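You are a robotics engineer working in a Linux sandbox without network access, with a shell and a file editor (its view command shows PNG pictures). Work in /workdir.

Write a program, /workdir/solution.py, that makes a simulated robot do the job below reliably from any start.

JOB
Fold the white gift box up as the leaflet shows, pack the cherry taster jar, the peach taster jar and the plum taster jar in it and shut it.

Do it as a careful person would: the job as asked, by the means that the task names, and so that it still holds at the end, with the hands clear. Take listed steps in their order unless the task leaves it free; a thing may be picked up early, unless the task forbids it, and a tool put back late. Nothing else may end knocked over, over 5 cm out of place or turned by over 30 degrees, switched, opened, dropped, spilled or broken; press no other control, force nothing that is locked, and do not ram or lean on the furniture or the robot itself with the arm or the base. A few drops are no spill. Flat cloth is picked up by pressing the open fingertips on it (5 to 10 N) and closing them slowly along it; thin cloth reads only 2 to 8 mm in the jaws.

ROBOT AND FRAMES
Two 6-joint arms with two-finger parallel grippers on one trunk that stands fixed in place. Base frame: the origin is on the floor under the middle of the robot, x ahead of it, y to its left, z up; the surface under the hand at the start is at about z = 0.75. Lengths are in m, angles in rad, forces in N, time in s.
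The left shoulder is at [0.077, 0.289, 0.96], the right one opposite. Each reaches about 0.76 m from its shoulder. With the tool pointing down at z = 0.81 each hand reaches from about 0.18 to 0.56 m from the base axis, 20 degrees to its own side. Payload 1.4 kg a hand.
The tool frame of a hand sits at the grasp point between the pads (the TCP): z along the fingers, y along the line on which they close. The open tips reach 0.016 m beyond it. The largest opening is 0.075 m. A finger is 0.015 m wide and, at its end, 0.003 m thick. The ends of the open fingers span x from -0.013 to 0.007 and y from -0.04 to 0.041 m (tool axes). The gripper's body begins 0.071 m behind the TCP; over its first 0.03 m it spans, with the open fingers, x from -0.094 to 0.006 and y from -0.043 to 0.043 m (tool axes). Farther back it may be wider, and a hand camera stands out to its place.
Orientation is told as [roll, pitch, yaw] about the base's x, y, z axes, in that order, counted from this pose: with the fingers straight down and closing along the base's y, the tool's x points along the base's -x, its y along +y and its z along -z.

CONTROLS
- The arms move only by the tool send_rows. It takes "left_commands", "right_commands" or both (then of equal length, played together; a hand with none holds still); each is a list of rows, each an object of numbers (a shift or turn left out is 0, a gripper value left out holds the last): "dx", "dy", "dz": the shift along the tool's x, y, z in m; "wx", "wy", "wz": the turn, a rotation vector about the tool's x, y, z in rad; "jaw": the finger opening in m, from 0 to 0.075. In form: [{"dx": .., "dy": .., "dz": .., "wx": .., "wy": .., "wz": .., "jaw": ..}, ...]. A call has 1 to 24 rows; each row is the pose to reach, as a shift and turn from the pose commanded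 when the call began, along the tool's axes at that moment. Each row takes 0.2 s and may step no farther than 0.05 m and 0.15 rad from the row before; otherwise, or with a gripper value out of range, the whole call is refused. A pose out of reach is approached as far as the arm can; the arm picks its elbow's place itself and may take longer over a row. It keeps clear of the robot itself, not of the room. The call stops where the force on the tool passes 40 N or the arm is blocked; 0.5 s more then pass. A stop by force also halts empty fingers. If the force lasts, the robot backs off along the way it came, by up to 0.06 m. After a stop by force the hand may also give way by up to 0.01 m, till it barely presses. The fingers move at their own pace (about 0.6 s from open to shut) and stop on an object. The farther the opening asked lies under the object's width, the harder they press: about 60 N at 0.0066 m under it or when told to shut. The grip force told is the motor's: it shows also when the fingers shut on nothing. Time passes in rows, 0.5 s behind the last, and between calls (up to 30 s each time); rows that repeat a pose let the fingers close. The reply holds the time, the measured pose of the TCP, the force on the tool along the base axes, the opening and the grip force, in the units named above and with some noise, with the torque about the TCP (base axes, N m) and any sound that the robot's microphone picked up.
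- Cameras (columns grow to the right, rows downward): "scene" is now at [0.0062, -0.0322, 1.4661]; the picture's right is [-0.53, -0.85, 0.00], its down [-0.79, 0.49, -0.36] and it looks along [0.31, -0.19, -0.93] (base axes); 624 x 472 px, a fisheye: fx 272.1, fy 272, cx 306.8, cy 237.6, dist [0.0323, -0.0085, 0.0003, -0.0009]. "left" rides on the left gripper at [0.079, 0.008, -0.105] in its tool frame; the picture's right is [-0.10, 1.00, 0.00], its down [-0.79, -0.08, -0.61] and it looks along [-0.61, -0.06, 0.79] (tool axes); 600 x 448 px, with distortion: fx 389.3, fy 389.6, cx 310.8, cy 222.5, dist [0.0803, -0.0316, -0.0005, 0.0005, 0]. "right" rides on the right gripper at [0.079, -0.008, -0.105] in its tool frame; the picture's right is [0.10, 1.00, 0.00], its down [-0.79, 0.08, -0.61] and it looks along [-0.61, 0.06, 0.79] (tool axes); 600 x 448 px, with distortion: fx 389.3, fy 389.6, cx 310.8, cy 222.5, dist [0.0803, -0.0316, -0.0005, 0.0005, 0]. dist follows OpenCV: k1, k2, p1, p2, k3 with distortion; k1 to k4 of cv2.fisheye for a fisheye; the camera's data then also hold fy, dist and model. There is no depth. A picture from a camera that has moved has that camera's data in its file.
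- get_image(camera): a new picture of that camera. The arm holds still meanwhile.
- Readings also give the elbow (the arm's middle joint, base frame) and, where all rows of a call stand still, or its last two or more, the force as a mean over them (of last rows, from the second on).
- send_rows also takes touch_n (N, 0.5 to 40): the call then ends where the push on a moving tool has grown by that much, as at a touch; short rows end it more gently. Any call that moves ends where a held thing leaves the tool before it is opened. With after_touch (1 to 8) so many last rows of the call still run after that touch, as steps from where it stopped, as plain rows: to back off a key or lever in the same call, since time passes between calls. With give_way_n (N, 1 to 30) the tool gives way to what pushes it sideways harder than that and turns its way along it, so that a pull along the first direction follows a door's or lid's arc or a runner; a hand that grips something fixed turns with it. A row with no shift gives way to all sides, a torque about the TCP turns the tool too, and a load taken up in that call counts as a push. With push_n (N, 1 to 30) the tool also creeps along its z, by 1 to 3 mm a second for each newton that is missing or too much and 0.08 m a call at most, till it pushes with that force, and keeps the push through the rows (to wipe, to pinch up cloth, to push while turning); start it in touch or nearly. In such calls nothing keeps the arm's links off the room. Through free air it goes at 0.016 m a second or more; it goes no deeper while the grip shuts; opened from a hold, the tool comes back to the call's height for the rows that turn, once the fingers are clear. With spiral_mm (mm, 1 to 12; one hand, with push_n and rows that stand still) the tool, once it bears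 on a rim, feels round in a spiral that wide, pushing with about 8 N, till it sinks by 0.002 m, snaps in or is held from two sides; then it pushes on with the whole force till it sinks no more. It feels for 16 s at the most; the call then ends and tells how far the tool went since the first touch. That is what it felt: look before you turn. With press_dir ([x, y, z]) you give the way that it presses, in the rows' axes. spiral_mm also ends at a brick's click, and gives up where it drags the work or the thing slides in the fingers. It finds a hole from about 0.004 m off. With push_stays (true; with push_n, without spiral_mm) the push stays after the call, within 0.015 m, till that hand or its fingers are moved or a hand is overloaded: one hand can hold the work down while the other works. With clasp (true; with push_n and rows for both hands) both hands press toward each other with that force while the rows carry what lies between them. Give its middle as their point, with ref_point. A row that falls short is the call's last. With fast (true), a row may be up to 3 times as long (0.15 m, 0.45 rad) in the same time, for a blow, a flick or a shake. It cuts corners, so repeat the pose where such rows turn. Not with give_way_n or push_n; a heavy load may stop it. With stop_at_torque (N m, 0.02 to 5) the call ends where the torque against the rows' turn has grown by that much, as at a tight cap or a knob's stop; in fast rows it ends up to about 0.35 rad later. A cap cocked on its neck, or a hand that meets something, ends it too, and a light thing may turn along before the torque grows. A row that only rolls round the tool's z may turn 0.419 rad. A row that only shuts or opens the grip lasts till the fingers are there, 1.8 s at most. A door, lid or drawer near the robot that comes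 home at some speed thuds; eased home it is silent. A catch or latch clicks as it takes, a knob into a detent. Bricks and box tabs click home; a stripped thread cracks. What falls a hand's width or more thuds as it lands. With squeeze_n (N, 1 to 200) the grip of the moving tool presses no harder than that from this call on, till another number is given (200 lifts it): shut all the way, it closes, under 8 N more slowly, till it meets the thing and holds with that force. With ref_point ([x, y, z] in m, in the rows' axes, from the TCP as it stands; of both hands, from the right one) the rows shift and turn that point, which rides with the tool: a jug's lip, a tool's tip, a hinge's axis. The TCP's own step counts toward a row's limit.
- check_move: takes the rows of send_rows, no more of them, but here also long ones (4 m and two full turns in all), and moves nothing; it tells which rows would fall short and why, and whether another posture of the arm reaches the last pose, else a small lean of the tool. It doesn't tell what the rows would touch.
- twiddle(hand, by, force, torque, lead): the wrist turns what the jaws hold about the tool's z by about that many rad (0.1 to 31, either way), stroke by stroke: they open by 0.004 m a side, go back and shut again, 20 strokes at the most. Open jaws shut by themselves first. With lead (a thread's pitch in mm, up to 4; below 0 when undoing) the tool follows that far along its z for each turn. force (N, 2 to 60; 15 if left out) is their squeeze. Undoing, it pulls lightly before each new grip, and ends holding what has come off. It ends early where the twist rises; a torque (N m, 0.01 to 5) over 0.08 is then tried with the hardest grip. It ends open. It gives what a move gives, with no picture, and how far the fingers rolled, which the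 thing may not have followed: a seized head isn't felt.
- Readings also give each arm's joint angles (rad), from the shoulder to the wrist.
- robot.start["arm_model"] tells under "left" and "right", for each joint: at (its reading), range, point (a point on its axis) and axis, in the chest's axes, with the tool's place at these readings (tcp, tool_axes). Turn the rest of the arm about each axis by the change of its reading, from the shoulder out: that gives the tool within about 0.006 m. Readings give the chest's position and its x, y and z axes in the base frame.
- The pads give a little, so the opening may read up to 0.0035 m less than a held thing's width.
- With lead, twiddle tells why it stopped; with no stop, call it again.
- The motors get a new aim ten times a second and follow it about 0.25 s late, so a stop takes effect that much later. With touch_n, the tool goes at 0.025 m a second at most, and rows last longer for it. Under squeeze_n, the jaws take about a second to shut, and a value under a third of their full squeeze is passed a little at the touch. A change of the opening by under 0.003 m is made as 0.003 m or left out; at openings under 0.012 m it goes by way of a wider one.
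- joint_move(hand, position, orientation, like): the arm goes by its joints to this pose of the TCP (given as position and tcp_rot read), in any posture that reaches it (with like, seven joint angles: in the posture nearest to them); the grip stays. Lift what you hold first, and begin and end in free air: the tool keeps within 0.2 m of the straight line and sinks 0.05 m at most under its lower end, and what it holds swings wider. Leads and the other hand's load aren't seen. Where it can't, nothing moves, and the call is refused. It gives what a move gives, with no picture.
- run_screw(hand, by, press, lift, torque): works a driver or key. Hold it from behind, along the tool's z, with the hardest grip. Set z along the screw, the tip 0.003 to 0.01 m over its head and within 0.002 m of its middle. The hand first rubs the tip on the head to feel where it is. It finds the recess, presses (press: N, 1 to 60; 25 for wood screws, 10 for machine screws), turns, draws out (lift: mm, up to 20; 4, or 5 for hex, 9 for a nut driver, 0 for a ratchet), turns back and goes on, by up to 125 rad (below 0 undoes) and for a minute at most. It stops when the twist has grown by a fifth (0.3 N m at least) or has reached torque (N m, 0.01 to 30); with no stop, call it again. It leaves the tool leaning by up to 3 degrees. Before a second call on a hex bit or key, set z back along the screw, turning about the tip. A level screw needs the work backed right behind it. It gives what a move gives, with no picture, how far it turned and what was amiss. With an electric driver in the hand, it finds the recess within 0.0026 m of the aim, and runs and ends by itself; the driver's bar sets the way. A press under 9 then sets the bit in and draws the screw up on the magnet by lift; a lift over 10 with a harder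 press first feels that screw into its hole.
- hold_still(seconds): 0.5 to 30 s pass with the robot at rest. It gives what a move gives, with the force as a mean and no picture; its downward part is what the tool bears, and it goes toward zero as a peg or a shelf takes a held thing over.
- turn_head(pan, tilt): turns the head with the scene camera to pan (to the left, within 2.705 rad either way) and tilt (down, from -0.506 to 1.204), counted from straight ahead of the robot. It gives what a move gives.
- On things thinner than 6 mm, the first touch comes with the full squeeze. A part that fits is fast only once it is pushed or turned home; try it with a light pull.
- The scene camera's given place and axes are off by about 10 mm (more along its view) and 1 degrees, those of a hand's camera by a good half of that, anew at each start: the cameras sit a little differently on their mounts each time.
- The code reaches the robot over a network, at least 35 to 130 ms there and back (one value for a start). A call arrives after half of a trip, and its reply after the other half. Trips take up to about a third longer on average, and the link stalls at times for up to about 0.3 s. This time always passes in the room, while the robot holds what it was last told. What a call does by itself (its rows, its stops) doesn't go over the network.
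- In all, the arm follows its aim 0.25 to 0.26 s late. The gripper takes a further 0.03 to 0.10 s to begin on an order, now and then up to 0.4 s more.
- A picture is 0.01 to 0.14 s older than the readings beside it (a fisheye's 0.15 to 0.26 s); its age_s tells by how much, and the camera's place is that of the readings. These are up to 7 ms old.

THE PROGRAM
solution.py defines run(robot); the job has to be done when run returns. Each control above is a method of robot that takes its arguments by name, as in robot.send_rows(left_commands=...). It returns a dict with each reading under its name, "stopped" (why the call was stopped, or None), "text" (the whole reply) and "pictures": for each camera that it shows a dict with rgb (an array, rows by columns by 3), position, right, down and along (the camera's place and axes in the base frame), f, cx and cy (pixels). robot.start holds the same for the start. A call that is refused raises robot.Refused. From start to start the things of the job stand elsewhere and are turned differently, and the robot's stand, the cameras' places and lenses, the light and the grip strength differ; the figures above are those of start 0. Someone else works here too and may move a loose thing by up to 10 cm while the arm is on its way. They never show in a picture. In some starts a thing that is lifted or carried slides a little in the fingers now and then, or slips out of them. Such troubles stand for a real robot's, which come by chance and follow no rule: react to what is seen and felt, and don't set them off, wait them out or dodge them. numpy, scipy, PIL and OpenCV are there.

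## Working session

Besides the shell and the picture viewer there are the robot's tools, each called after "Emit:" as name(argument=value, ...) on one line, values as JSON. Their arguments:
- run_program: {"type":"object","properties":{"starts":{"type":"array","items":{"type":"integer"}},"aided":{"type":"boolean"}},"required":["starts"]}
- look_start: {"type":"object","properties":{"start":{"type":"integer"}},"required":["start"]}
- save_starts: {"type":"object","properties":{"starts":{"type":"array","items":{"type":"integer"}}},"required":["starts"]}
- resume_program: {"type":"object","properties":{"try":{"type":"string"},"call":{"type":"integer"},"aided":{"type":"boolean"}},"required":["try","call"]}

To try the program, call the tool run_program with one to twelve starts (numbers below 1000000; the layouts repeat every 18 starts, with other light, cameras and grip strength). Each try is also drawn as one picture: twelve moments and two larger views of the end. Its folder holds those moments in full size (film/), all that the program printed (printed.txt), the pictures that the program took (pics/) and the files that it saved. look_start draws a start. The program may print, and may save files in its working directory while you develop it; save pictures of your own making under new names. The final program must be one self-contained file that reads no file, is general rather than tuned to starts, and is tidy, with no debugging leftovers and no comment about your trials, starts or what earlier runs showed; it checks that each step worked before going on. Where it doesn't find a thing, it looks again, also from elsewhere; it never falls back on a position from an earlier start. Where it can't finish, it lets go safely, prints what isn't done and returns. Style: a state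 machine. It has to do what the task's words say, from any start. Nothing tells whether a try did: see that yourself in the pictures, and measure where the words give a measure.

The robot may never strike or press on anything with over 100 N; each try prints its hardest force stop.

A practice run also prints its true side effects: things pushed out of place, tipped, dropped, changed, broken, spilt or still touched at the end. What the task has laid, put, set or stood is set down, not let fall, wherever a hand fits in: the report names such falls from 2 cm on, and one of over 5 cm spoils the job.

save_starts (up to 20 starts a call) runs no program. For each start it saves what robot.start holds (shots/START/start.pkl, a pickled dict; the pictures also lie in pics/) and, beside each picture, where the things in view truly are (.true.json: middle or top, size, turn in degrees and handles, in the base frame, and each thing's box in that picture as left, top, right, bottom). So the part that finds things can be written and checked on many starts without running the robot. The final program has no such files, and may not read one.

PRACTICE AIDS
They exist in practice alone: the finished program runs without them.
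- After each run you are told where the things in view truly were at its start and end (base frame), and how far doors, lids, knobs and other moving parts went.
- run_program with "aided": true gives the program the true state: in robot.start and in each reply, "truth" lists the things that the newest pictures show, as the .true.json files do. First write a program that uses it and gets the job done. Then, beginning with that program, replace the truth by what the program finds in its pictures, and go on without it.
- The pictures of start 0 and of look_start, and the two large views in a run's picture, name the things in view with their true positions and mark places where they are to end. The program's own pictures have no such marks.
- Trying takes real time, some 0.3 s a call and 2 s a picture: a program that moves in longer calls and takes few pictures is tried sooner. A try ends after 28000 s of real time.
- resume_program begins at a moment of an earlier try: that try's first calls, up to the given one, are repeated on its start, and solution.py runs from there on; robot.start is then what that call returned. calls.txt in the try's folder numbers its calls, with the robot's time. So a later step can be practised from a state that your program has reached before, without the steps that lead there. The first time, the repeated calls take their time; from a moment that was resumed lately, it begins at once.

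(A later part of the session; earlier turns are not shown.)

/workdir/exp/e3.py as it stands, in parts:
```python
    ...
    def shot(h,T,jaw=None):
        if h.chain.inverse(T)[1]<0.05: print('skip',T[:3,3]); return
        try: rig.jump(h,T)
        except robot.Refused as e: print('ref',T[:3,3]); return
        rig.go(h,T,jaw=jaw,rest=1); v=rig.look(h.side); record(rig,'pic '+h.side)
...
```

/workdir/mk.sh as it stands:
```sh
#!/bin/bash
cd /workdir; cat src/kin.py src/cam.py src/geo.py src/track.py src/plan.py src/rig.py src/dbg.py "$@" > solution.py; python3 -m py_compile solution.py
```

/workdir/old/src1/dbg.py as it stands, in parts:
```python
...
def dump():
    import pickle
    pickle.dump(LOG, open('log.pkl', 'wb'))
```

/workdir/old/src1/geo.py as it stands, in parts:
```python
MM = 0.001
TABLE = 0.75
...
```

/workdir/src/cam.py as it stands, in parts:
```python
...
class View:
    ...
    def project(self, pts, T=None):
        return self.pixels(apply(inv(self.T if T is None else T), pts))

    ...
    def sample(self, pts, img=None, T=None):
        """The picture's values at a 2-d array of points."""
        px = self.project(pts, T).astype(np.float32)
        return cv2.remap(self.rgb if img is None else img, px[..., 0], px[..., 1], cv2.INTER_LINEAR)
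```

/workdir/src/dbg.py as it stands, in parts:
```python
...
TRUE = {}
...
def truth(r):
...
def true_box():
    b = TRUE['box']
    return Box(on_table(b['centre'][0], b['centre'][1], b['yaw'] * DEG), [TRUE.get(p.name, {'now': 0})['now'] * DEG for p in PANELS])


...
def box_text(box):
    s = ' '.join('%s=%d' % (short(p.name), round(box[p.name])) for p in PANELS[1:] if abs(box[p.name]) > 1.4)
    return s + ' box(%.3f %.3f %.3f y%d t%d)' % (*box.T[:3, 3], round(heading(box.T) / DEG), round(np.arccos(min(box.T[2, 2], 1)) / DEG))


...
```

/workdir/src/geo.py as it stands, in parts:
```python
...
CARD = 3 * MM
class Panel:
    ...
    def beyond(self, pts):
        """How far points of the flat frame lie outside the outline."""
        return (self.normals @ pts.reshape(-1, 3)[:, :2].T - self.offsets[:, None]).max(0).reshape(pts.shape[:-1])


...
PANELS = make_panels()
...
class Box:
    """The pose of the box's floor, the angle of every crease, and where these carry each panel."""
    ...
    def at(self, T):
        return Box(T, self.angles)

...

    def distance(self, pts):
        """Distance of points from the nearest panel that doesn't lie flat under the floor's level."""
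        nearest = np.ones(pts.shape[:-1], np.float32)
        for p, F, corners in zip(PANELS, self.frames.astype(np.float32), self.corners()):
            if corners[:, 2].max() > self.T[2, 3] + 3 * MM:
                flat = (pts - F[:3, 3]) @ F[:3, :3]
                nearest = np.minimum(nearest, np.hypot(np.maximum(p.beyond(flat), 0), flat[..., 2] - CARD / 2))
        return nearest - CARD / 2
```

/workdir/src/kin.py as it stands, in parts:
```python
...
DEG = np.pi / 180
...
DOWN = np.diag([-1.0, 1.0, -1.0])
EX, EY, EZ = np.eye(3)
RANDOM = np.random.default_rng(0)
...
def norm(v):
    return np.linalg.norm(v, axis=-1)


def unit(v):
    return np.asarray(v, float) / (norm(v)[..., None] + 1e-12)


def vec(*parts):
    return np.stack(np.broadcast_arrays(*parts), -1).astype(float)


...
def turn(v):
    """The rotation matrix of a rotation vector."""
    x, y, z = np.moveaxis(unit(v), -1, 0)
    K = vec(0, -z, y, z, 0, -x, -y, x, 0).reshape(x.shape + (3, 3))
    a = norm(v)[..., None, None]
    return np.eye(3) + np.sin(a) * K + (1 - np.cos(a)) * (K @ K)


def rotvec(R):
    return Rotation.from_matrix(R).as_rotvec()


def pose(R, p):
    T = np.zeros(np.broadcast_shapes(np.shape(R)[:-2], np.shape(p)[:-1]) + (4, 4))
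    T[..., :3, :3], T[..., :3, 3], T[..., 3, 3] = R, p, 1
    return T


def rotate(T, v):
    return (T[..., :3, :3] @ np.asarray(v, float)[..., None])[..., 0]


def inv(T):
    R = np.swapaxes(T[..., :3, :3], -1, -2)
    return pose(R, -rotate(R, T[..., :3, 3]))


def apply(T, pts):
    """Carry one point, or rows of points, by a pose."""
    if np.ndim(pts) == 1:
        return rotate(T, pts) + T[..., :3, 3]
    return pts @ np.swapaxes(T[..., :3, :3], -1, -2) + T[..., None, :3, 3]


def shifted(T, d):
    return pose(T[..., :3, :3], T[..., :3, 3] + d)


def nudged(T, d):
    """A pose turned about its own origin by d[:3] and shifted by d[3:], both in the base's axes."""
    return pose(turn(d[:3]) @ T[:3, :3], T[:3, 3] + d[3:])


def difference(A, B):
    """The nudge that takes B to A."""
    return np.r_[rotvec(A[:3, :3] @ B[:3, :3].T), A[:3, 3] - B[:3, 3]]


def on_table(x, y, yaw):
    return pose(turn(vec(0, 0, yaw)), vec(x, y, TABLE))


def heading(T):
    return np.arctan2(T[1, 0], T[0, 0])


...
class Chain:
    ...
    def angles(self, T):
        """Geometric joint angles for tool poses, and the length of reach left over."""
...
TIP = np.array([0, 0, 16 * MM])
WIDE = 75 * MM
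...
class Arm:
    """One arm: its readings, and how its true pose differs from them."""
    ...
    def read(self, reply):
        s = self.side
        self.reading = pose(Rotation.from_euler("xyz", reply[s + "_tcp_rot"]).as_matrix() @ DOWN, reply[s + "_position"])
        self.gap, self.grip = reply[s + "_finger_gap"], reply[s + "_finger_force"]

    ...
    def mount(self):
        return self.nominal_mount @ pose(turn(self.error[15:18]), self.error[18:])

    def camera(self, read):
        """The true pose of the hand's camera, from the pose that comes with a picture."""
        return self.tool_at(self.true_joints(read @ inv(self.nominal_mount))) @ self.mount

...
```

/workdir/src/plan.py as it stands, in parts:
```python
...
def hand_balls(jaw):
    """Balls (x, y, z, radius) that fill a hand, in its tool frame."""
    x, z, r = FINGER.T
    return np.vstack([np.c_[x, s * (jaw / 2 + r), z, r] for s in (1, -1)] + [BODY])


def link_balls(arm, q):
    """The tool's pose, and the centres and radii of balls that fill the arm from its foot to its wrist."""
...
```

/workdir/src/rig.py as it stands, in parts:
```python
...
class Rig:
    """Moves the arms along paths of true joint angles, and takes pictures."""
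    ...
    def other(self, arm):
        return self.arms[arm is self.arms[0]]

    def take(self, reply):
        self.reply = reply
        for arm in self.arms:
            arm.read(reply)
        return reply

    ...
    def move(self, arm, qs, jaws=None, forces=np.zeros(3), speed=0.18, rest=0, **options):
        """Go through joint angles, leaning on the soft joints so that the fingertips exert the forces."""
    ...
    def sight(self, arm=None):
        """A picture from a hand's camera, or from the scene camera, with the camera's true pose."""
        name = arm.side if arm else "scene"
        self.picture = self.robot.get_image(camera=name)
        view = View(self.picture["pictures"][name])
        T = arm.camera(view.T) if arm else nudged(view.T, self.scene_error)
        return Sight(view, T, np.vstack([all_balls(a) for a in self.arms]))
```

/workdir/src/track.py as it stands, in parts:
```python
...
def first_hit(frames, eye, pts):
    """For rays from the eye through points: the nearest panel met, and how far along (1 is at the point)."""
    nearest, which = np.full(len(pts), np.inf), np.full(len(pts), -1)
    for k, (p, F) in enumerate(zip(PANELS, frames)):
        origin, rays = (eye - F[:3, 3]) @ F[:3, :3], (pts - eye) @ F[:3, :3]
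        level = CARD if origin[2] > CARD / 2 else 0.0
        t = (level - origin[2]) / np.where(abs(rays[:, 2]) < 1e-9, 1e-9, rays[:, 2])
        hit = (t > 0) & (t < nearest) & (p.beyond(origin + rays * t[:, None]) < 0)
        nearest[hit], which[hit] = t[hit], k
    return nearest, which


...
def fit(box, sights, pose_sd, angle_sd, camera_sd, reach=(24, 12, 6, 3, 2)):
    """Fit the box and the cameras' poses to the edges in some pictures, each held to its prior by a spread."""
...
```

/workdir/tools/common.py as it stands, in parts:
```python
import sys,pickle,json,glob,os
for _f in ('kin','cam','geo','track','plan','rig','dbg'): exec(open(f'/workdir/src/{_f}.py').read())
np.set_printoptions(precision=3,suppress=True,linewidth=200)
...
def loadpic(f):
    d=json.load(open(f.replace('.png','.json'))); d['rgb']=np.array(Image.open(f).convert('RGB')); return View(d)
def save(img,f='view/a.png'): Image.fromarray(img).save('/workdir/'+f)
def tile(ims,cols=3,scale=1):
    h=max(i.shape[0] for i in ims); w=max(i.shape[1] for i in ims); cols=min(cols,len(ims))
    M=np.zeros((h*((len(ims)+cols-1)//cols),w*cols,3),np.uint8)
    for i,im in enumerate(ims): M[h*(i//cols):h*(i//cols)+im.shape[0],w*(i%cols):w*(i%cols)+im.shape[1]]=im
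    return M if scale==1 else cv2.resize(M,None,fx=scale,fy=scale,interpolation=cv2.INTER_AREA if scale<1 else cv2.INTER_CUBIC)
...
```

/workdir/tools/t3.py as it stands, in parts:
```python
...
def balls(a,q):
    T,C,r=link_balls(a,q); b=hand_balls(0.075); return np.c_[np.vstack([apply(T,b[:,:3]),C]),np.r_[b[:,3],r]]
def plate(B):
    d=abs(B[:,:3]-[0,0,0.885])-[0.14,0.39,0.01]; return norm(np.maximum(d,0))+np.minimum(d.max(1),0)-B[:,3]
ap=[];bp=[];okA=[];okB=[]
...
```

```bash
cd /workdir; sed -i 's/\[0,0,0.885\])-\[0.14,0.39,0.01\]/[0,0,0.5])-[0.14,0.39,0.395]/' tools/t3.py; python3 tools/t3.py | grep body
```

```text
fail body [(-34, 81, 1), (-29, 93, 39), (-18, 202, 58), (-14, 54, 58), (-10, 8, 58), (-10, 156, 58), (-9, 96, 58), (-7, 58, 58), (-3, 63, 39), (-2, 57, 58), (0, 121, 58), (1, 50, 39), (1, 91, 20), (1, 131, 54), (2, 140, 54), (2, 175, 58), (4, 49, 59), (4, 99, 39), (6, 65, 20), (6, 74, 58), (8, 131, 39), (8, 183, 60), (9, 30, 58), (11, 58, 58), (11, 121, 1), (12, 38, 54), (12, 136, 58), (12, 183, 39), (13, 85, 39), (14, 50, 58), (15, 115, 39), (19, 45, 1), (19, 94, 39), (19, 95, 39), (20, 121, 39), (20, 157, 1), (21, -8, 1), (21, 104, 39), (21, 113, 39), (22, 53, 1), (22, 67, 1), (22, 188, 39), (23, 121, 1), (27, 81, 43), (31, 125, 0), (34, 105, 1), (35, 61, 1), (37, -12, 43), (43, 69, 58), (64, 165, 17)]
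ok body [-24. -23. -22. -21.  -8.  -8.  -8.  -7.  -6.  -5.  -4.  -3.  -3.  -2.   2.   3.   6.   8.  10.  10.  10.  11.  11.  11.  11.  11.  12.  13.  16.  16.]
```

View /workdir/view/scenes1.png

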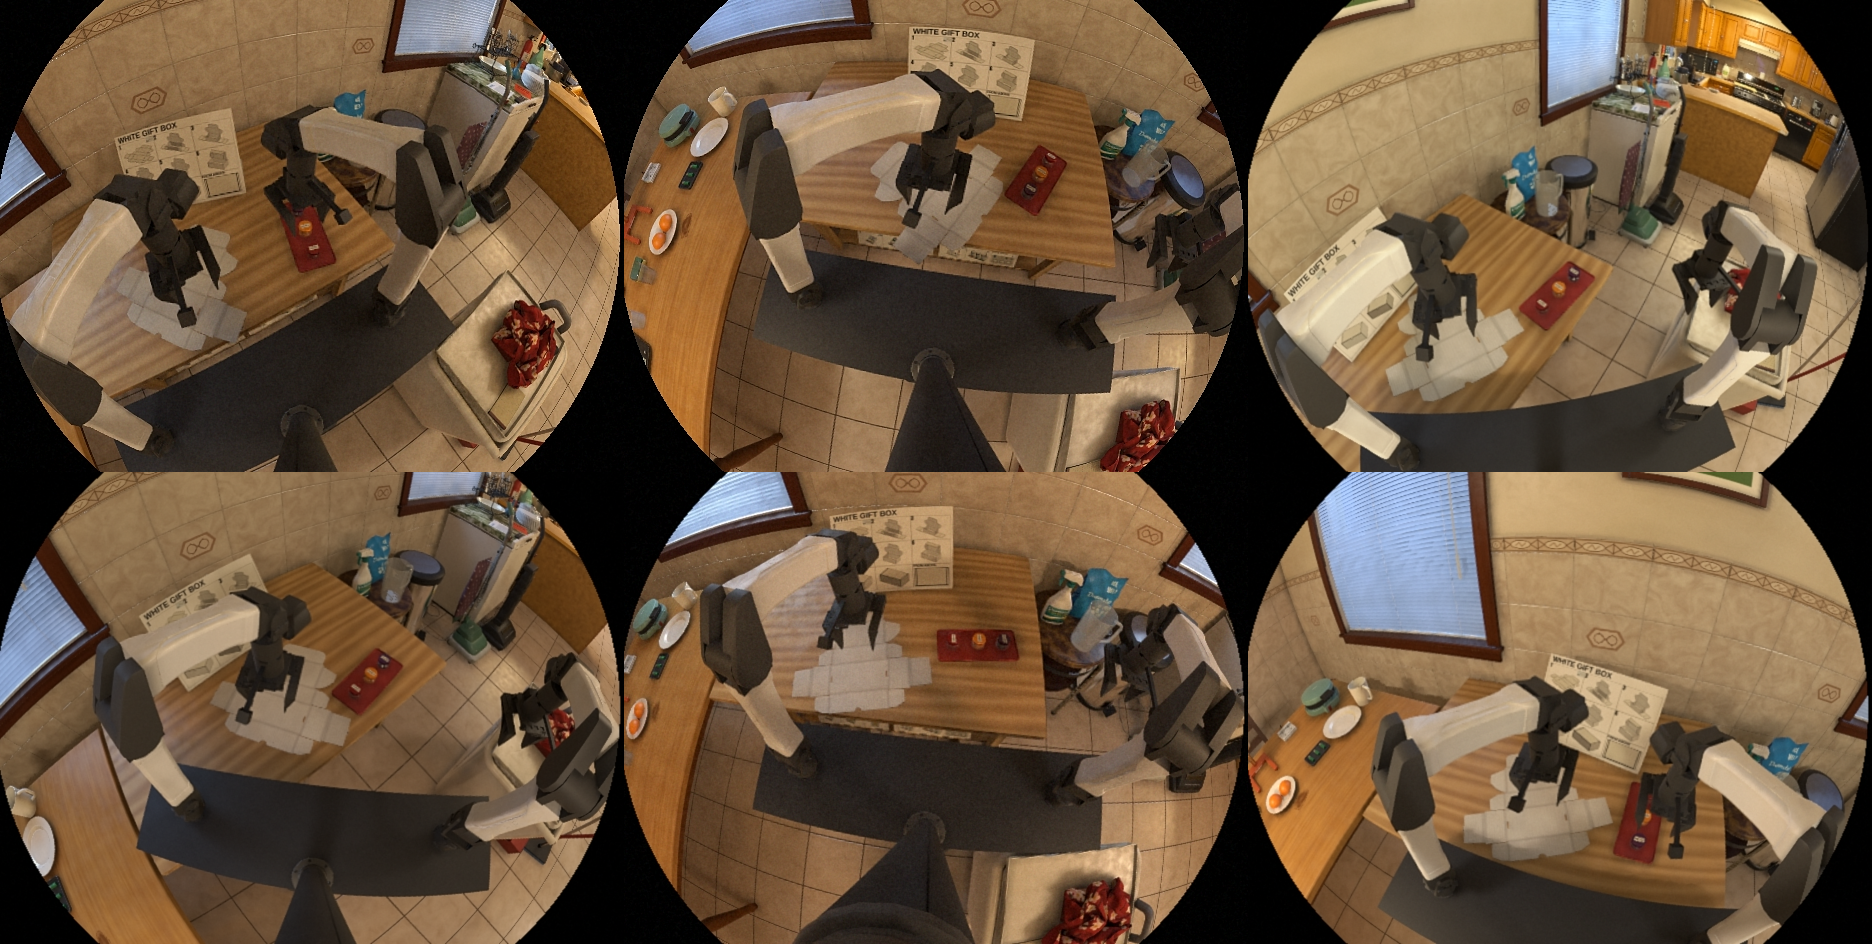

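```bash
cd /workdir; python3 - <<'EOF'
s=open('src/geo.py').read()
a=s.index('    def distance(self, pts):')
s=s[:a]+'''    def seat(self):
        """The box's place on the table."""
        return on_table(*self.T[:2, 3], heading(self.T))

    def local(self):
        return self.at(inv(self.seat()) @ self.T)

    def distance(self, pts):
        """For a box in its seat's frame: how far points (3 by n) are from the table and from every raised panel."""
        nearest = pts[2] - CARD / 2
        for p, F, corners in zip(PANELS, inv(self.frames).astype(np.float32), self.corners()):
            if corners[:, 2].max() > CARD:
                flat = F[:3, :3] @ pts + F[:3, 3:]
                nearest = np.minimum(nearest, np.sqrt(np.maximum(p.beyond(flat), 0) ** 2 + (flat[2] - CARD / 2) ** 2))
        return nearest - CARD / 2
'''
s=s.replace("""        \"\"\"How far points of the flat frame lie outside the outline.\"\"\"
        return (self.normals @ pts.reshape(-1, 3)[:, :2].T - self.offsets[:, None]).max(0).reshape(pts.shape[:-1])""","""        \"\"\"How far points (3 by n) of the flat frame lie outside the outline.\"\"\"
        return (self.normals @ pts[:2] - self.offsets[:, None]).max(0)""")
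open('src/geo.py','w').write(s)
s=open('src/track.py').read()
s=s.replace("p.beyond(origin + rays * t[:, None]) < 0","p.beyond((origin + rays * t[:, None]).T) < 0")
open('src/track.py','w').write(s)
EOF
cat >> src/plan.py <<'EOF'


class Slab:
    """An obstacle: an upright block."""

    def __init__(self, x, y, yaw, length, width, top):
        self.seat, self.half, self.top = on_table(x, y, yaw), np.array([length, width]) / 2, top

    def distance(self, pts):
        """How far points (3 by n) are from the block."""
        F = inv(self.seat).astype(np.float32)
        d = F[:3, :3] @ pts + F[:3, 3:]
        d[:2] = abs(d[:2]) - self.half[:, None]
        d[2] -= self.top
        return np.sqrt((np.maximum(d, 0) ** 2).sum(0)) + np.minimum(d.max(0), 0)


ROBOT_BODY = [Slab(0, 0, 0, 0.32, 0.84, 0.15), Slab(0, 0, 0, 0.12, 0.12, 0.8)]


def want(room):
    """The cost of being short of room; a room of 1 is the least that is comfortable."""
    return np.maximum(1.6 - room, 0) ** 2


class Posture:
    """Many postures of one arm at once, as balls."""

    def __init__(self, arm, q, jaw):
        T, links, radii = link_balls(arm, q)
        hand = hand_balls(jaw) if arm.load is None else np.vstack([hand_balls(jaw), arm.load])
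        self.centres = np.concatenate([apply(T, hand[:, :3]), links], -2).astype(np.float32)
        self.radii = np.r_[hand[:, 3], radii].astype(np.float32)
        self.outer = np.r_[:len(hand), len(self.radii) - 4:len(self.radii)]
        self.need = np.r_[np.clip(2 * MM + 0.08 * (TIP[2] - hand[:, 2]), 2 * MM, 12 * MM), [15 * MM] * 4].astype(np.float32)
        self.coarse = np.flatnonzero((self.radii > 7 * MM) | (self.radii < 2.2 * MM))

    def room(self, box, seat, obstacles):
        """For each ball of the hand and wrist, its clearance in units of what it needs."""
        centres, radii = self.centres[:, self.outer], self.radii[self.outer]
        columns = lambda pts: np.ascontiguousarray(pts.reshape(-1, 3).T, np.float32)
        room = (box.distance(columns(apply(inv(seat), centres))).reshape(len(centres), -1) - radii) / self.need
        pts = columns(centres)
        gap = np.min([slab.distance(pts) for slab in obstacles], 0).reshape(len(centres), -1) - radii
        return np.minimum(room, gap / (self.need + 6 * MM))

    def room_from(self, other):
        a, b = self.centres[:, self.coarse], other.centres[:, other.coarse]
        squares = (a * a).sum(2)[:, :, None] + (b * b).sum(2)[:, None] - 2 * a @ np.swapaxes(b, 1, 2)
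        gap = np.sqrt(np.maximum(squares, 0)) - self.radii[self.coarse, None] - other.radii[other.coarse]
        return gap.reshape(len(gap), -1).min(1) / (14 * MM)


def minimise(cost, x, lo, hi, rounds, keep=30, children=120):
    """Improve the rows of x by differential evolution; cost(x, bound) may skip rows that can't beat the bound."""
    c = cost(x, np.inf)
    for _ in range(rounds):
        best = np.argsort(c)[:keep]
        x, c = x[best], c[best]
        parent, a, b = x[RANDOM.integers(len(x), size=(3, children))]
        reach = RANDOM.uniform(0, 1, (children, 1))
        new = parent + 0.7 * reach * (a - b) * (RANDOM.random(a.shape) < 0.6)
        new = np.clip(new + 0.12 * reach ** 2 * (hi - lo) * RANDOM.normal(size=a.shape) * (RANDOM.random(a.shape) < 0.4), lo, hi)
        x, c = np.vstack([x, new]), np.r_[c, cost(new, c[-1])]
    return x[c.argmin()], c.min()


def route(arm, goal, jaw, other, box, obstacles):
    """Joint angles that lead an arm through free air to a goal, or None."""
    start, local, seat = arm.q, box.local(), box.seat()
    standing = Posture(other, other.q[None], other.gap)
    t = np.linspace(0, 1, 9)[1:, None]

    def judge(vias):
        stops = np.concatenate([np.tile(start, (len(vias), 1, 1)), vias.reshape(-1, 2, 6), np.tile(goal, (len(vias), 1, 1))], 1)
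        legs = np.diff(stops, axis=1)
        q = (stops[:, :-1, None] + t * legs[:, :, None]).reshape(-1, 6)
        posture = Posture(arm, q, jaw)
        room = np.c_[posture.room(local, seat, obstacles), posture.room_from(standing)].reshape(len(vias), 24, -1)
        gaps = norm(np.diff(posture.centres[:, 0].reshape(len(vias), 24, 3), axis=1))
        length = (legs ** 2 * [4, 4, 4, 1, 1, 0.5]).sum((1, 2)) ** 0.5
        return want(room[:, :-1] / 2.5).sum((1, 2)) + 3 * want(room).sum((1, 2)) + length + 300 * (gaps ** 2).sum(1), room.min((1, 2))

    lo, hi = np.tile(arm.chain.lo + 0.15, 2), np.tile(arm.chain.hi - 0.15, 2)
    straight = np.r_[(2 * start + goal) / 3, (start + 2 * goal) / 3]
    vias = straight
    for spread, rounds in ((0.25, 6), (0.6, 16)):
        if judge(vias[None])[1][0] > (3 if vias is straight else 1):
            break
        tries = np.clip(straight + spread * RANDOM.normal(size=(60, 12)), lo, hi)
        vias = minimise(lambda x, _: judge(x)[0], np.vstack([vias, tries]), lo, hi, rounds, 10, 30)[0]
    here = Posture(arm, start[None], jaw)
    least = min(0.3, here.room(local, seat, obstacles).min() - 0.3, here.room_from(standing)[0] - 0.3)
    return np.vstack([vias.reshape(2, 6), goal]) if judge(vias[None])[1][0] > least else None


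def tool_turn(lean_x, lean_y, roll):
    """A tool rolled about the vertical, its fingers then swung toward x and y by these angles."""
    return turn(vec(lean_y, -lean_x, 0)) @ turn(vec(0, 0, roll)) @ DOWN


def placed(R, p, point=TIP):
    """The tool pose that has a point of the tool at p."""
    return pose(R, p - rotate(R, point))


def backed(T, distance):
    return shifted(T, -np.asarray(distance)[..., None] * T[..., :3, 2])


GAZE = unit([-0.42, 0, 0.91])


def viewpoints(arm, target, distance, count):
    """Random reachable postures whose camera has the target in the clear part of its picture."""
    R = tool_turn(*RANDOM.uniform(-1.1, 1.1, (2, count)), RANDOM.uniform(-np.pi, np.pi, count))
    q, leeway = arm.solve(placed(R, target, arm.mount[:3, 3] + GAZE * RANDOM.uniform(*distance, (count, 1))))
    return q[leeway > 0.15]
EOF
cat > src/cal.py <<'EOF'


# ---------------------------------------------------------------- calibration against the flat blank

FINGERTIPS = lambda gap: np.array([[5.7 * MM, s * (gap / 2 + 1.8 * MM), 15.1 * MM] for s in (1, -1)])


def find_fingertip(grey, guess):
    """The pixel of a dark finger's point against a brighter ground, or None."""
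    u, v = guess.round().astype(int)
    crop = cv2.resize(grey[v - 32:v + 40, u - 40:u + 40], None, fx=4, fy=4, interpolation=cv2.INTER_CUBIC)
    dark = crop < (np.percentile(crop, 3) + np.percentile(crop, 70)) / 2
    label, stats = cv2.connectedComponentsWithStats(dark.astype(np.uint8))[1:3]
    k = 1 + stats[1:, cv2.CC_STAT_AREA].argmax()
    top = stats[k, cv2.CC_STAT_TOP]
    row = np.flatnonzero(label[min(top + 20, len(label) - 1)] == k)
    if top == 0 or not 30 < len(row) < 75:
        return None
    return np.array([row.mean() + 0.5, top]) / 4 - 0.5 + [u - 40, v - 32]


class Survey:
    """Pictures of the flat blank from both hands, and the arm errors and blank's place that explain them."""

    def __init__(self, arms, box):
        self.arms, self.guess = arms, np.r_[box.T[:2, 3], heading(box.T)]
        self.place = self.guess
        self.shots = {arm: [] for arm in arms}
        self.tips = {}

    @property
    def box(self):
        return Box(on_table(*self.place))

    def add(self, arm, sight):
        """Measure a camera's pose against the blank; tells whether the blank was found."""
        box, fixed = self.box, (np.zeros(6), np.zeros(len(PANELS)))
        wide = len(self.shots[arm]) < 3
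        result = fit(box, [sight], *fixed, [np.repeat([0.06, 0.012], 3)], (40, 24, 12, 6, 3) if wide else (16, 8, 4))
        if result:
            sight.T = result.cameras[0]
            result = fit(box, [sight], *fixed, [np.repeat([0.1, 0.03], 3)], (3, 2))
        if not result or result.share < 0.65 or result.found.sum() < 45:
            return False
        weight = np.linalg.cholesky(np.linalg.inv(result.cov[-6:, -6:] + np.diag(np.repeat([0.0015, 0.0005], 3) ** 2))).T
        self.shots[arm].append((sight.view, inv(box.T) @ result.cameras[0], weight))
        return True

    def add_fingertips(self, arm):
        views = [shot[0] for shot in self.shots[arm]]
        grey = np.max([view.rgb.mean(2) for view in views], 0).astype(np.float32)
        found = [find_fingertip(grey, guess) for guess in views[0].project(FINGERTIPS(arm.gap), arm.mount)]
        if all(px is not None for px in found):
            self.tips[arm] = views[0], FINGERTIPS(arm.gap), np.array(found)

    def misfit(self, x):
        self.place = x[:3]
        parts = [(x[:3] - self.guess) / [0.015, 0.015, 0.03]]
        for arm, error in zip(self.arms, x[3:].reshape(2, -1)):
            arm.error = error
            parts.append((error - Arm.USUAL) / Arm.SPREAD)
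            if self.shots[arm]:
                views, relative, weights = zip(*self.shots[arm])
                seen, told = on_table(*self.place) @ np.array(relative), arm.camera(np.array([view.T for view in views]))
                gaps = np.c_[rotvec(seen[:, :3, :3] @ inv(told)[:, :3, :3]), seen[:, :3, 3] - told[:, :3, 3]]
                parts.append((np.array(weights) @ gaps[:, :, None]).ravel())
            if arm in self.tips:
                view, points, pixels = self.tips[arm]
                parts.append((view.project(points, arm.mount) - pixels).ravel() / 0.5)
        return np.concatenate(parts)

    def solve(self):
        """Update the arms' errors and the blank's place; gives the mean misfit."""
        x = np.r_[self.place, self.arms[0].error, self.arms[1].error]
        scale = np.r_[0.01, 0.01, 0.01, Arm.SPREAD, Arm.SPREAD]
        x = least_squares(self.misfit, x, x_scale=scale, loss="soft_l1", f_scale=2.5, max_nfev=8).x
        return np.abs(self.misfit(x)).mean()
EOF
cat > src/cell.py <<'EOF'


class Trouble(Exception):
    """A step could not be carried out as planned."""


class Cell:
    """The robot at its table, and what it knows of the things there."""

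    def __init__(self, robot):
        self.rig = Rig(robot)
        self.arms = self.rig.arms
        self.box = Box(on_table(0.4, 0.15, 0))
        self.things = []

    @property
    def obstacles(self):
        return ROBOT_BODY + self.things

    def travel(self, arm, goal, jaw=None):
        """Bring an arm to joint angles through free air."""
        jaw = arm.jaw if jaw is None else jaw
        for _ in range(3):
            way = route(arm, goal, max(jaw, arm.gap), self.rig.other(arm), self.box, self.obstacles)
            if way is None:
                raise Trouble("no free way for the %s arm" % arm.side)
            self.rig.move(arm, way, jaw)
            if abs(arm.q - goal).max() < 0.04:
                return
            arm.aim = arm.reading
        raise Trouble("the %s arm is held up" % arm.side)

    def park(self, arm):
        side = np.sign(arm.chain.point[0, 1])
        self.travel(arm, arm.solve(pose(turn(side * 0.6 * EZ) @ DOWN, [0.25, side * 0.43, TABLE + 0.24]))[0])

    def calibrate(self):
        survey = Survey(self.arms, self.box)
        for arm in self.arms:
            target = apply(self.box.T, RANDOM.uniform([-0.1, -0.03, 0], [0.1, 0.12, 0], (5000, 3)))
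            q = viewpoints(arm, target, (0.24, 0.33), len(target))
            q = q[Posture(arm, q, WIDE).room(self.box.local(), self.box.seat(), self.obstacles).min(1) > 4]
            chosen = [q[norm(q - np.median(q, 0)).argmin()]]
            while len(chosen) < 14:
                chosen.append(q[norm((q[:, None] - chosen) * [2, 2, 2, 1, 1, 0.7]).min(1).argmax()])
            for goal in chosen:
                self.travel(arm, goal, WIDE)
                if survey.add(arm, self.rig.sight(arm)) and len(survey.shots[arm]) in (1, 3):
                    survey.solve()
                if len(survey.shots[arm]) == 9:
                    break
            if len(survey.shots[arm]) < 5:
                raise Trouble("the %s camera doesn't find the blank" % arm.side)
            survey.solve()
            survey.add_fingertips(arm)
            self.park(arm)
        misfit = survey.solve()
        self.box = survey.box
        return survey, misfit
EOF
sed -i 's/src\/rig.py/src\/rig.py src\/cal.py src\/cell.py/' mk.sh
sed -i "s/'rig','dbg'/'rig','cal','cell','dbg'/" tools/common.py
cat > exp/e13.py <<'EOF'
def run(robot):
    import pickle,time
    c=Cell(robot); rig=c.rig; L,R=c.arms
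    truth(robot.start)
    rig.take(robot.turn_head(pan=0.15,tilt=1.2))
    for a in (R,L): c.park(a)
    s=rig.sight(); truth(rig.picture)
    c.box=true_box(); t=TRUE['taster jar tray']
    c.things=[Slab(*t['centre'][:2],t['yaw']*DEG,0.12,0.26,0.045),Slab(0.72,0.2,0,0.2,0.8,0.3)]
    c.box=Box(nudged(c.box.T,np.r_[0,0,0.015,0.008,-0.008,0]))
    survey,misfit=c.calibrate()
    print('misfit %.2f'%misfit,box_text(c.box),[len(v) for v in survey.shots.values()],len(survey.tips),'cpu %.0f'%time.process_time())
    pickle.dump(dict(errors=[a.error for a in c.arms],place=survey.place,scene=s.view.__dict__,balls=s.hidden),open('cal.pkl','wb'))
EOF
./mk.sh exp/e13.py
cat > tools/fake.py <<'EOF'
# kinematic stand-in for the robot: follows rows exactly, no pictures
class Refused(Exception): pass
class Fake:
    Refused=Refused
    def __init__(self,s):
        self.start=start(s); self.T={k:Arm(self.start,k).reading for k in ('left','right')}; self.gap={'left':0.075,'right':0.075}; self.clock=0; self.calls=0
    def reply(self):
        r=dict(stopped=None,text='',clock=self.clock); self.calls+=1
        for k,T in self.T.items():
            r.update({k+'_tcp_rot':Rotation.from_matrix(T[:3,:3]@DOWN).as_euler('xyz'),k+'_position':T[:3,3],k+'_finger_gap':self.gap[k],k+'_finger_force':0})
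        return r
    def send_rows(self,left_commands=None,right_commands=None,**o):
        for k,rows in (('left',left_commands),('right',right_commands)):
            if rows:
                assert len(rows)<=24; prev=np.eye(4)
                for w in rows:
                    D=pose(turn([w['wx'],w['wy'],w['wz']]),[w['dx'],w['dy'],w['dz']]); d=difference(D,prev); prev=D
                    assert norm(d[:3])<=0.15 and norm(d[3:])<=0.05,d
                    self.gap[k]=w.get('jaw',self.gap[k])
                self.T[k]=self.T[k]@D; self.clock+=0.2*len(rows)+0.5
        return self.reply()
    def turn_head(self,**k): return self.reply()
    def hold_still(self,seconds): self.clock+=seconds; return self.reply()
EOF
cat > tools/t4.py <<'EOF'
exec(open('/workdir/tools/common.py').read()); exec(open('/workdir/tools/fake.py').read())
import time
for s in (0,7,8,16):
    r=Fake(s); c=Cell(r); TRUE.clear()
    for f in glob.glob(f'shots/{s}/pics/*.true.json'): truth(dict(truth=json.load(open(f))))
    t0=time.time()
    for a in c.arms[::-1]: c.park(a)
    c.box=true_box(); t=TRUE['taster jar tray']
    c.things=[Slab(*t['centre'][:2],t['yaw']*DEG,0.12,0.26,0.045),Slab(0.72,0.2,0,0.2,0.8,0.3)]
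    c.rig.sight=lambda a=None:None
    Survey.add=lambda self,a,s:(self.shots[a].append(0),True)[1]; Survey.solve=lambda self:0; Survey.add_fingertips=lambda s,a:0
    c.calibrate(); print(s,r.clock,r.calls,time.time()-t0)
EOF
python3 tools/t4.py
```

```text
0 104.0 30 2.294872522354126Traceback (most recent call last):
  File "/workdir/tools/t4.py", line 8, in <module>
    c.box=true_box(); t=TRUE['taster jar tray']
                        ~~~~^^^^^^^^^^^^^^^^^^^
KeyError: 'taster jar tray'
```

Emit:
run_program(starts=[2,7,8], aided=true)

```text
start 2: the program ran to its end; ended at 110 s after 48 calls; force stops 0; side effects: none; picture: runs/022_start2/film.png
truly, at the start (base frame, m): white gift box middle [0.389, 0.171, 0.751], turned -64.0 degrees; cherry taster jar middle [0.385, -0.25, 0.773], turned -68.0 degrees; white gift box inside top [0.393, 0.173, 0.753], turned -64.0 degrees; peach taster jar middle [0.459, -0.22, 0.773], turned -68.0 degrees; plum taster jar middle [0.533, -0.189, 0.773], turned -68.0 degrees; white gift box front wall middle [0.315, 0.136, 0.751], turned to 0.0 degrees (shut 90.0, open 0.0); white gift box right front ear middle [0.365, 0.035, 0.751], turned to -0.0 degrees (shut 90.0, open 0.0); white gift box left front ear middle [0.267, 0.238, 0.751], turned to -0.0 degrees (shut 90.0, open 0.0); white gift box right outer wall middle [0.443, 0.06, 0.751], turned to -0.0 degrees (shut 90.0, open 0.0); white gift box left outer wall middle [0.335, 0.283, 0.751], turned to -0.0 degrees (shut 90.0, open 0.0); white gift box back wall middle [0.463, 0.207, 0.751], turned to -0.0 degrees (shut 90.0, open 0.0); white gift box right wall top middle [0.458, 0.029, 0.751], turned to -0.0 degrees (shut 90.0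, open 0.0); white gift box left wall top middle [0.32, 0.313, 0.751], turned to -0.0 degrees (shut 90.0, open 0.0); white gift box right back ear middle [0.51, 0.105, 0.751], turned to 0.0 degrees (shut 90.0, open 0.0); white gift box right inner wall middle [0.472, 0.0, 0.751], turned to -0.0 degrees (shut 90.0, open 0.0); white gift box left back ear middle [0.412, 0.308, 0.751], turned to 0.0 degrees (shut 90.0, open 0.0)
truly, at the end (base frame, m): white gift box middle [0.389, 0.171, 0.751], turned -64.0 degrees; cherry taster jar middle [0.385, -0.25, 0.773], turned -68.0 degrees; white gift box inside top [0.393, 0.173, 0.753], turned -64.0 degrees; peach taster jar middle [0.459, -0.22, 0.773], turned -68.0 degrees; plum taster jar middle [0.533, -0.189, 0.773], turned -68.0 degrees; white gift box left inner wall middle [0.306, 0.343, 0.751], turned to -0.0 degrees (shut 90.0, open 0.0); white gift box left wall top middle [0.32, 0.313, 0.751], turned to -0.0 degrees (shut 90.0, open 0.0); white gift box left outer wall middle [0.335, 0.283, 0.751], turned to -0.0 degrees (shut 90.0, open 0.0); white gift box left front ear middle [0.267, 0.238, 0.751], turned to -0.0 degrees (shut 90.0, open 0.0); white gift box left back ear middle [0.412, 0.308, 0.751], turned to 0.0 degrees (shut 90.0, open 0.0); white gift box left lid wing middle [0.49, 0.336, 0.751], turned to 0.0 degrees (shut 90.0, open 0.0); taster jar tray middle [0.459, -0.22, 0.755], turned -68.0 degrees; white gift box front wall middle [0.315, 0.136, 0.751], turned to 0.0 degrees (shut 90.0, open 0.0); white gift box back wall middle [0.463, 0.207, 0.751], turned to -0.0 degrees (shut 90.0, open 0.0); white gift box lid middle [0.535, 0.242, 0.751], turned to -0.0 degrees (shut 90.0, open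 0.0)
truly, parts that move: white gift box front wall turns from 90 (shut) to 0 (open) degrees: 0 at the start, 0 to 0 on the way, 0 at the end; white gift box right front ear turns from 90 (shut) to 0 (open) degrees: -0 at the start, -0 to -0 on the way, -0 at the end; white gift box left front ear turns from 90 (shut) to 0 (open) degrees: -0 at the start, -0 to -0 on the way, -0 at the end; white gift box right outer wall turns from 90 (shut) to 0 (open) degrees: -0 at the start, -0 to -0 on the way, -0 at the end; white gift box left outer wall turns from 90 (shut) to 0 (open) degrees: -0 at the start, -0 to -0 on the way, -0 at the end; white gift box back wall turns from 90 (shut) to 0 (open) degrees: -0 at the start, -0 to -0 on the way, -0 at the end; white gift box right wall top turns from 90 (shut) to 0 (open) degrees: -0 at the start, -0 to -0 on the way, -0 at the end; white gift box left wall top turns from 90 (shut) to 0 (open) degrees: -0 at the start, -0 to -0 on the way, -0 at the end
misfit 0.67  box(0.385 0.166 0.750 y-65 t0) [9, 9] 2 cpu 10

start 7: the program ran to its end; ended at 107 s after 49 calls; force stops 0; side effects: none; picture: runs/022_start7/film.png
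truly, at the start (base frame, m): white gift box middle [0.417, 0.014, 0.751], turned -27.0 degrees; cherry taster jar middle [0.608, -0.286, 0.773], turned 62.0 degrees; white gift box inside top [0.419, 0.018, 0.753], turned -27.0 degrees; peach taster jar middle [0.537, -0.249, 0.773], turned 62.0 degrees; plum taster jar middle [0.466, -0.211, 0.773], turned 62.0 degrees; white gift box left wall top middle [0.277, 0.087, 0.751], turned to -0.0 degrees (shut 90.0, open 0.0); white gift box left outer wall middle [0.307, 0.071, 0.751], turned to -0.0 degrees (shut 90.0, open 0.0); white gift box left inner wall middle [0.248, 0.102, 0.751], turned to -0.0 degrees (shut 90.0, open 0.0); white gift box left front ear middle [0.28, -0.006, 0.751], turned to -0.0 degrees (shut 90.0, open 0.0); white gift box left back ear middle [0.354, 0.137, 0.751], turned to 0.0 degrees (shut 90.0, open 0.0); white gift box front wall middle [0.38, -0.058, 0.751], turned to 0.0 degrees (shut 90.0, open 0.0); white gift box back wall middle [0.455, 0.087, 0.751], turned to -0.0 degrees (shut 90.0, open 0.0); white gift box left lid wing middle [0.399, 0.207, 0.751], turned to 0.0 degrees (shut 90.0, open 0.0); white gift box lid middle [0.492, 0.159, 0.751], turned to -0.0 degrees (shut 90.0, open 0.0); white gift box right front ear middle [0.48, -0.109, 0.751], turned to -0.0 degrees (shut 90.0, open 0.0); white gift box right outer wall middle [0.528, -0.042, 0.751], turned to -0.0 degrees (shut 90.0, open 0.0)
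truly, at the end (base frame, m): white gift box middle [0.417, 0.014, 0.751], turned -27.0 degrees; cherry taster jar middle [0.608, -0.286, 0.773], turned 62.0 degrees; white gift box inside top [0.419, 0.018, 0.753], turned -27.0 degrees; peach taster jar middle [0.537, -0.249, 0.773], turned 62.0 degrees; plum taster jar middle [0.466, -0.211, 0.773], turned 62.0 degrees; white gift box left lid wing middle [0.399, 0.207, 0.751], turned to 0.0 degrees (shut 90.0, open 0.0); white gift box left back ear middle [0.354, 0.137, 0.751], turned to 0.0 degrees (shut 90.0, open 0.0); white gift box left inner wall middle [0.248, 0.102, 0.751], turned to -0.0 degrees (shut 90.0, open 0.0); white gift box tuck flap middle [0.527, 0.227, 0.751], turned to -0.0 degrees (shut 90.0, open 0.0); white gift box left wall top middle [0.277, 0.087, 0.751], turned to -0.0 degrees (shut 90.0, open 0.0); taster jar tray middle [0.537, -0.249, 0.755], turned 62.0 degrees; white gift box lid middle [0.492, 0.159, 0.751], turned to -0.0 degrees (shut 90.0, open 0.0); white gift box left outer wall middle [0.307, 0.071, 0.751], turned to -0.0 degrees (shut 90.0, open 0.0)
truly, parts that move: white gift box left wall top turns from 90 (shut) to 0 (open) degrees: -0 at the start, -0 to -0 on the way, -0 at the end; white gift box left outer wall turns from 90 (shut) to 0 (open) degrees: -0 at the start, -0 to -0 on the way, -0 at the end; white gift box left inner wall turns from 90 (shut) to 0 (open) degrees: -0 at the start, -0 to -0 on the way, -0 at the end; white gift box left front ear turns from 90 (shut) to 0 (open) degrees: -0 at the start, -0 to -0 on the way, -0 at the end; white gift box left back ear turns from 90 (shut) to 0 (open) degrees: 0 at the start, 0 to 0 on the way,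 0 at the end; white gift box front wall turns from 90 (shut) to 0 (open) degrees: 0 at the start, 0 to 0 on the way, 0 at the end; white gift box back wall turns from 90 (shut) to 0 (open) degrees: -0 at the start, -0 to -0 on the way, -0 at the end; white gift box left lid wing turns from 90 (shut) to 0 (open) degrees: 0 at the start, 0 to 0 on the way, 0 at the end
misfit 0.69  box(0.418 0.017 0.750 y-27 t0) [9, 9] 2 cpu 9

start 8: the program crashed; ended at 6 s after 4 calls; force stops 0; side effects: none; picture: runs/022_start8/film.png
truly, at the start (base frame, m): white gift box middle [0.363, 0.217, 0.751], turned -66.0 degrees; cherry taster jar middle [0.473, -0.068, 0.773], turned -140.0 degrees; white gift box inside top [0.367, 0.218, 0.753], turned -66.0 degrees; peach taster jar middle [0.524, -0.129, 0.773], turned -140.0 degrees; plum taster jar middle [0.575, -0.191, 0.773], turned -140.0 degrees; white gift box front wall middle [0.288, 0.184, 0.751], turned to 0.0 degrees (shut 90.0, open 0.0); white gift box right front ear middle [0.335, 0.081, 0.751], turned to -0.0 degrees (shut 90.0, open 0.0); white gift box right outer wall middle [0.413, 0.103, 0.751], turned to -0.0 degrees (shut 90.0, open 0.0); white gift box right wall top middle [0.427, 0.072, 0.751], turned to -0.0 degrees (shut 90.0, open 0.0); white gift box left front ear middle [0.244, 0.287, 0.751], turned to -0.0 degrees (shut 90.0, open 0.0); white gift box right inner wall middle [0.44, 0.042, 0.751], turned to -0.0 degrees (shut 90.0, open 0.0); white gift box back wall middle [0.438, 0.25, 0.751], turned to -0.0 degrees (shut 90.0, open 0.0); white gift box right back ear middle [0.482, 0.146, 0.751], turned to 0.0 degrees (shut 90.0, open 0.0); white gift box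 left outer wall middle [0.313, 0.33, 0.751], turned to -0.0 degrees (shut 90.0, open 0.0); white gift box left wall top middle [0.299, 0.361, 0.751], turned to -0.0 degrees (shut 90.0, open 0.0); white gift box left back ear middle [0.391, 0.352, 0.751], turned to 0.0 degrees (shut 90.0, open 0.0)
truly, at the end (base frame, m): white gift box middle [0.363, 0.217, 0.751], turned -66.0 degrees; cherry taster jar middle [0.473, -0.068, 0.773], turned -140.0 degrees; white gift box inside top [0.367, 0.218, 0.753], turned -66.0 degrees; peach taster jar middle [0.524, -0.129, 0.773], turned -140.0 degrees; plum taster jar middle [0.575, -0.191, 0.773], turned -140.0 degrees; white gift box left inner wall middle [0.286, 0.391, 0.751], turned to -0.0 degrees (shut 90.0, open 0.0); white gift box left wall top middle [0.299, 0.361, 0.751], turned to -0.0 degrees (shut 90.0, open 0.0); white gift box left outer wall middle [0.313, 0.33, 0.751], turned to -0.0 degrees (shut 90.0, open 0.0); white gift box left front ear middle [0.244, 0.287, 0.751], turned to -0.0 degrees (shut 90.0, open 0.0); white gift box left back ear middle [0.391, 0.352, 0.751], turned to 0.0 degrees (shut 90.0, open 0.0); white gift box left lid wing middle [0.47, 0.378, 0.751], turned to 0.0 degrees (shut 90.0, open 0.0); white gift box front wall middle [0.288, 0.184, 0.751], turned to 0.0 degrees (shut 90.0, open 0.0); gift box leaflet middle [0.565, 0.524, 0.883], turned -36.0 degrees; white gift box back wall middle [0.438, 0.25, 0.751], turned to -0.0 degrees (shut 90.0, open 0.0); white gift box lid middle [0.512, 0.282, 0.751], turned to -0.0 degrees (shut 90.0, open 0.0); white gift box tuck flap middle [0.582, 0.314, 0.751], turned to -0.0 degrees (shut 90.0, open 0.0)
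truly, parts that move: white gift box front wall turns from 90 (shut) to 0 (open) degrees: 0 at the start, 0 to 0 on the way, 0 at the end; white gift box right front ear turns from 90 (shut) to 0 (open) degrees: -0 at the start, -0 to -0 on the way, -0 at the end; white gift box right outer wall turns from 90 (shut) to 0 (open) degrees: -0 at the start, -0 to -0 on the way, -0 at the end; white gift box right wall top turns from 90 (shut) to 0 (open) degrees: -0 at the start, -0 to -0 on the way, -0 at the end; white gift box left front ear turns from 90 (shut) to 0 (open) degrees: -0 at the start, -0 to -0 on the way, -0 at the end; white gift box right inner wall turns from 90 (shut) to 0 (open) degrees: -0 at the start, -0 to -0 on the way, -0 at the end; white gift box back wall turns from 90 (shut) to 0 (open) degrees: -0 at the start, -0 to -0 on the way, -0 at the end; white gift box right back ear turns from 90 (shut) to 0 (open) degrees: 0 at the start, 0 to 0 on the way, 0 at the end
Traceback (most recent call last):
  File "solution.py", line 963, in run
    c.box=true_box(); t=TRUE['taster jar tray']
                        ~~~~^^^^^^^^^^^^^^^^^^^
KeyError: 'taster jar tray'
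```

```bash
cd /workdir; ls runs/022_start8/pics | head; cat > tools/t5.py <<'EOF'
exec(open('/workdir/tools/common.py').read())
fs=[sorted(glob.glob(d+'/pics/*_scene.png'))[1] for d in sorted(glob.glob('runs/02[02]_start*'))]
print(fs)
xs=np.arange(0.95,0.1,-0.004); ys=np.arange(0.7,-0.55,-0.004)
G=vec(xs[:,None],ys[None],TABLE); ims=[]
for f in fs[:6]+fs[-1:]:
    v=loadpic(f); w=v.sample(G).astype(np.float32)+1
    c=np.log(w[...,0]/w[...,2]); h=np.log(w[...,1]/w[...,2])/np.maximum(c,0.05)
    ims+= [w.astype(np.uint8), cv2.applyColorMap(np.clip(c/1.6*255,0,255).astype(np.uint8),cv2.COLORMAP_TURBO)[...,::-1]]
save(tile(ims,4))
EOF
python3 tools/t5.py
```

```text
000_left.json
000_left.png
000_right.json
000_right.png
000_scene.json
000_scene.png
005_scene.json
005_scene.png
['runs/020_start1/pics/004_scene.png', 'runs/020_start14/pics/004_scene.png', 'runs/020_start15/pics/004_scene.png', 'runs/020_start2/pics/004_scene.png', 'runs/022_start2/pics/005_scene.png', 'runs/022_start7/pics/005_scene.png', 'runs/022_start8/pics/005_scene.png']
```

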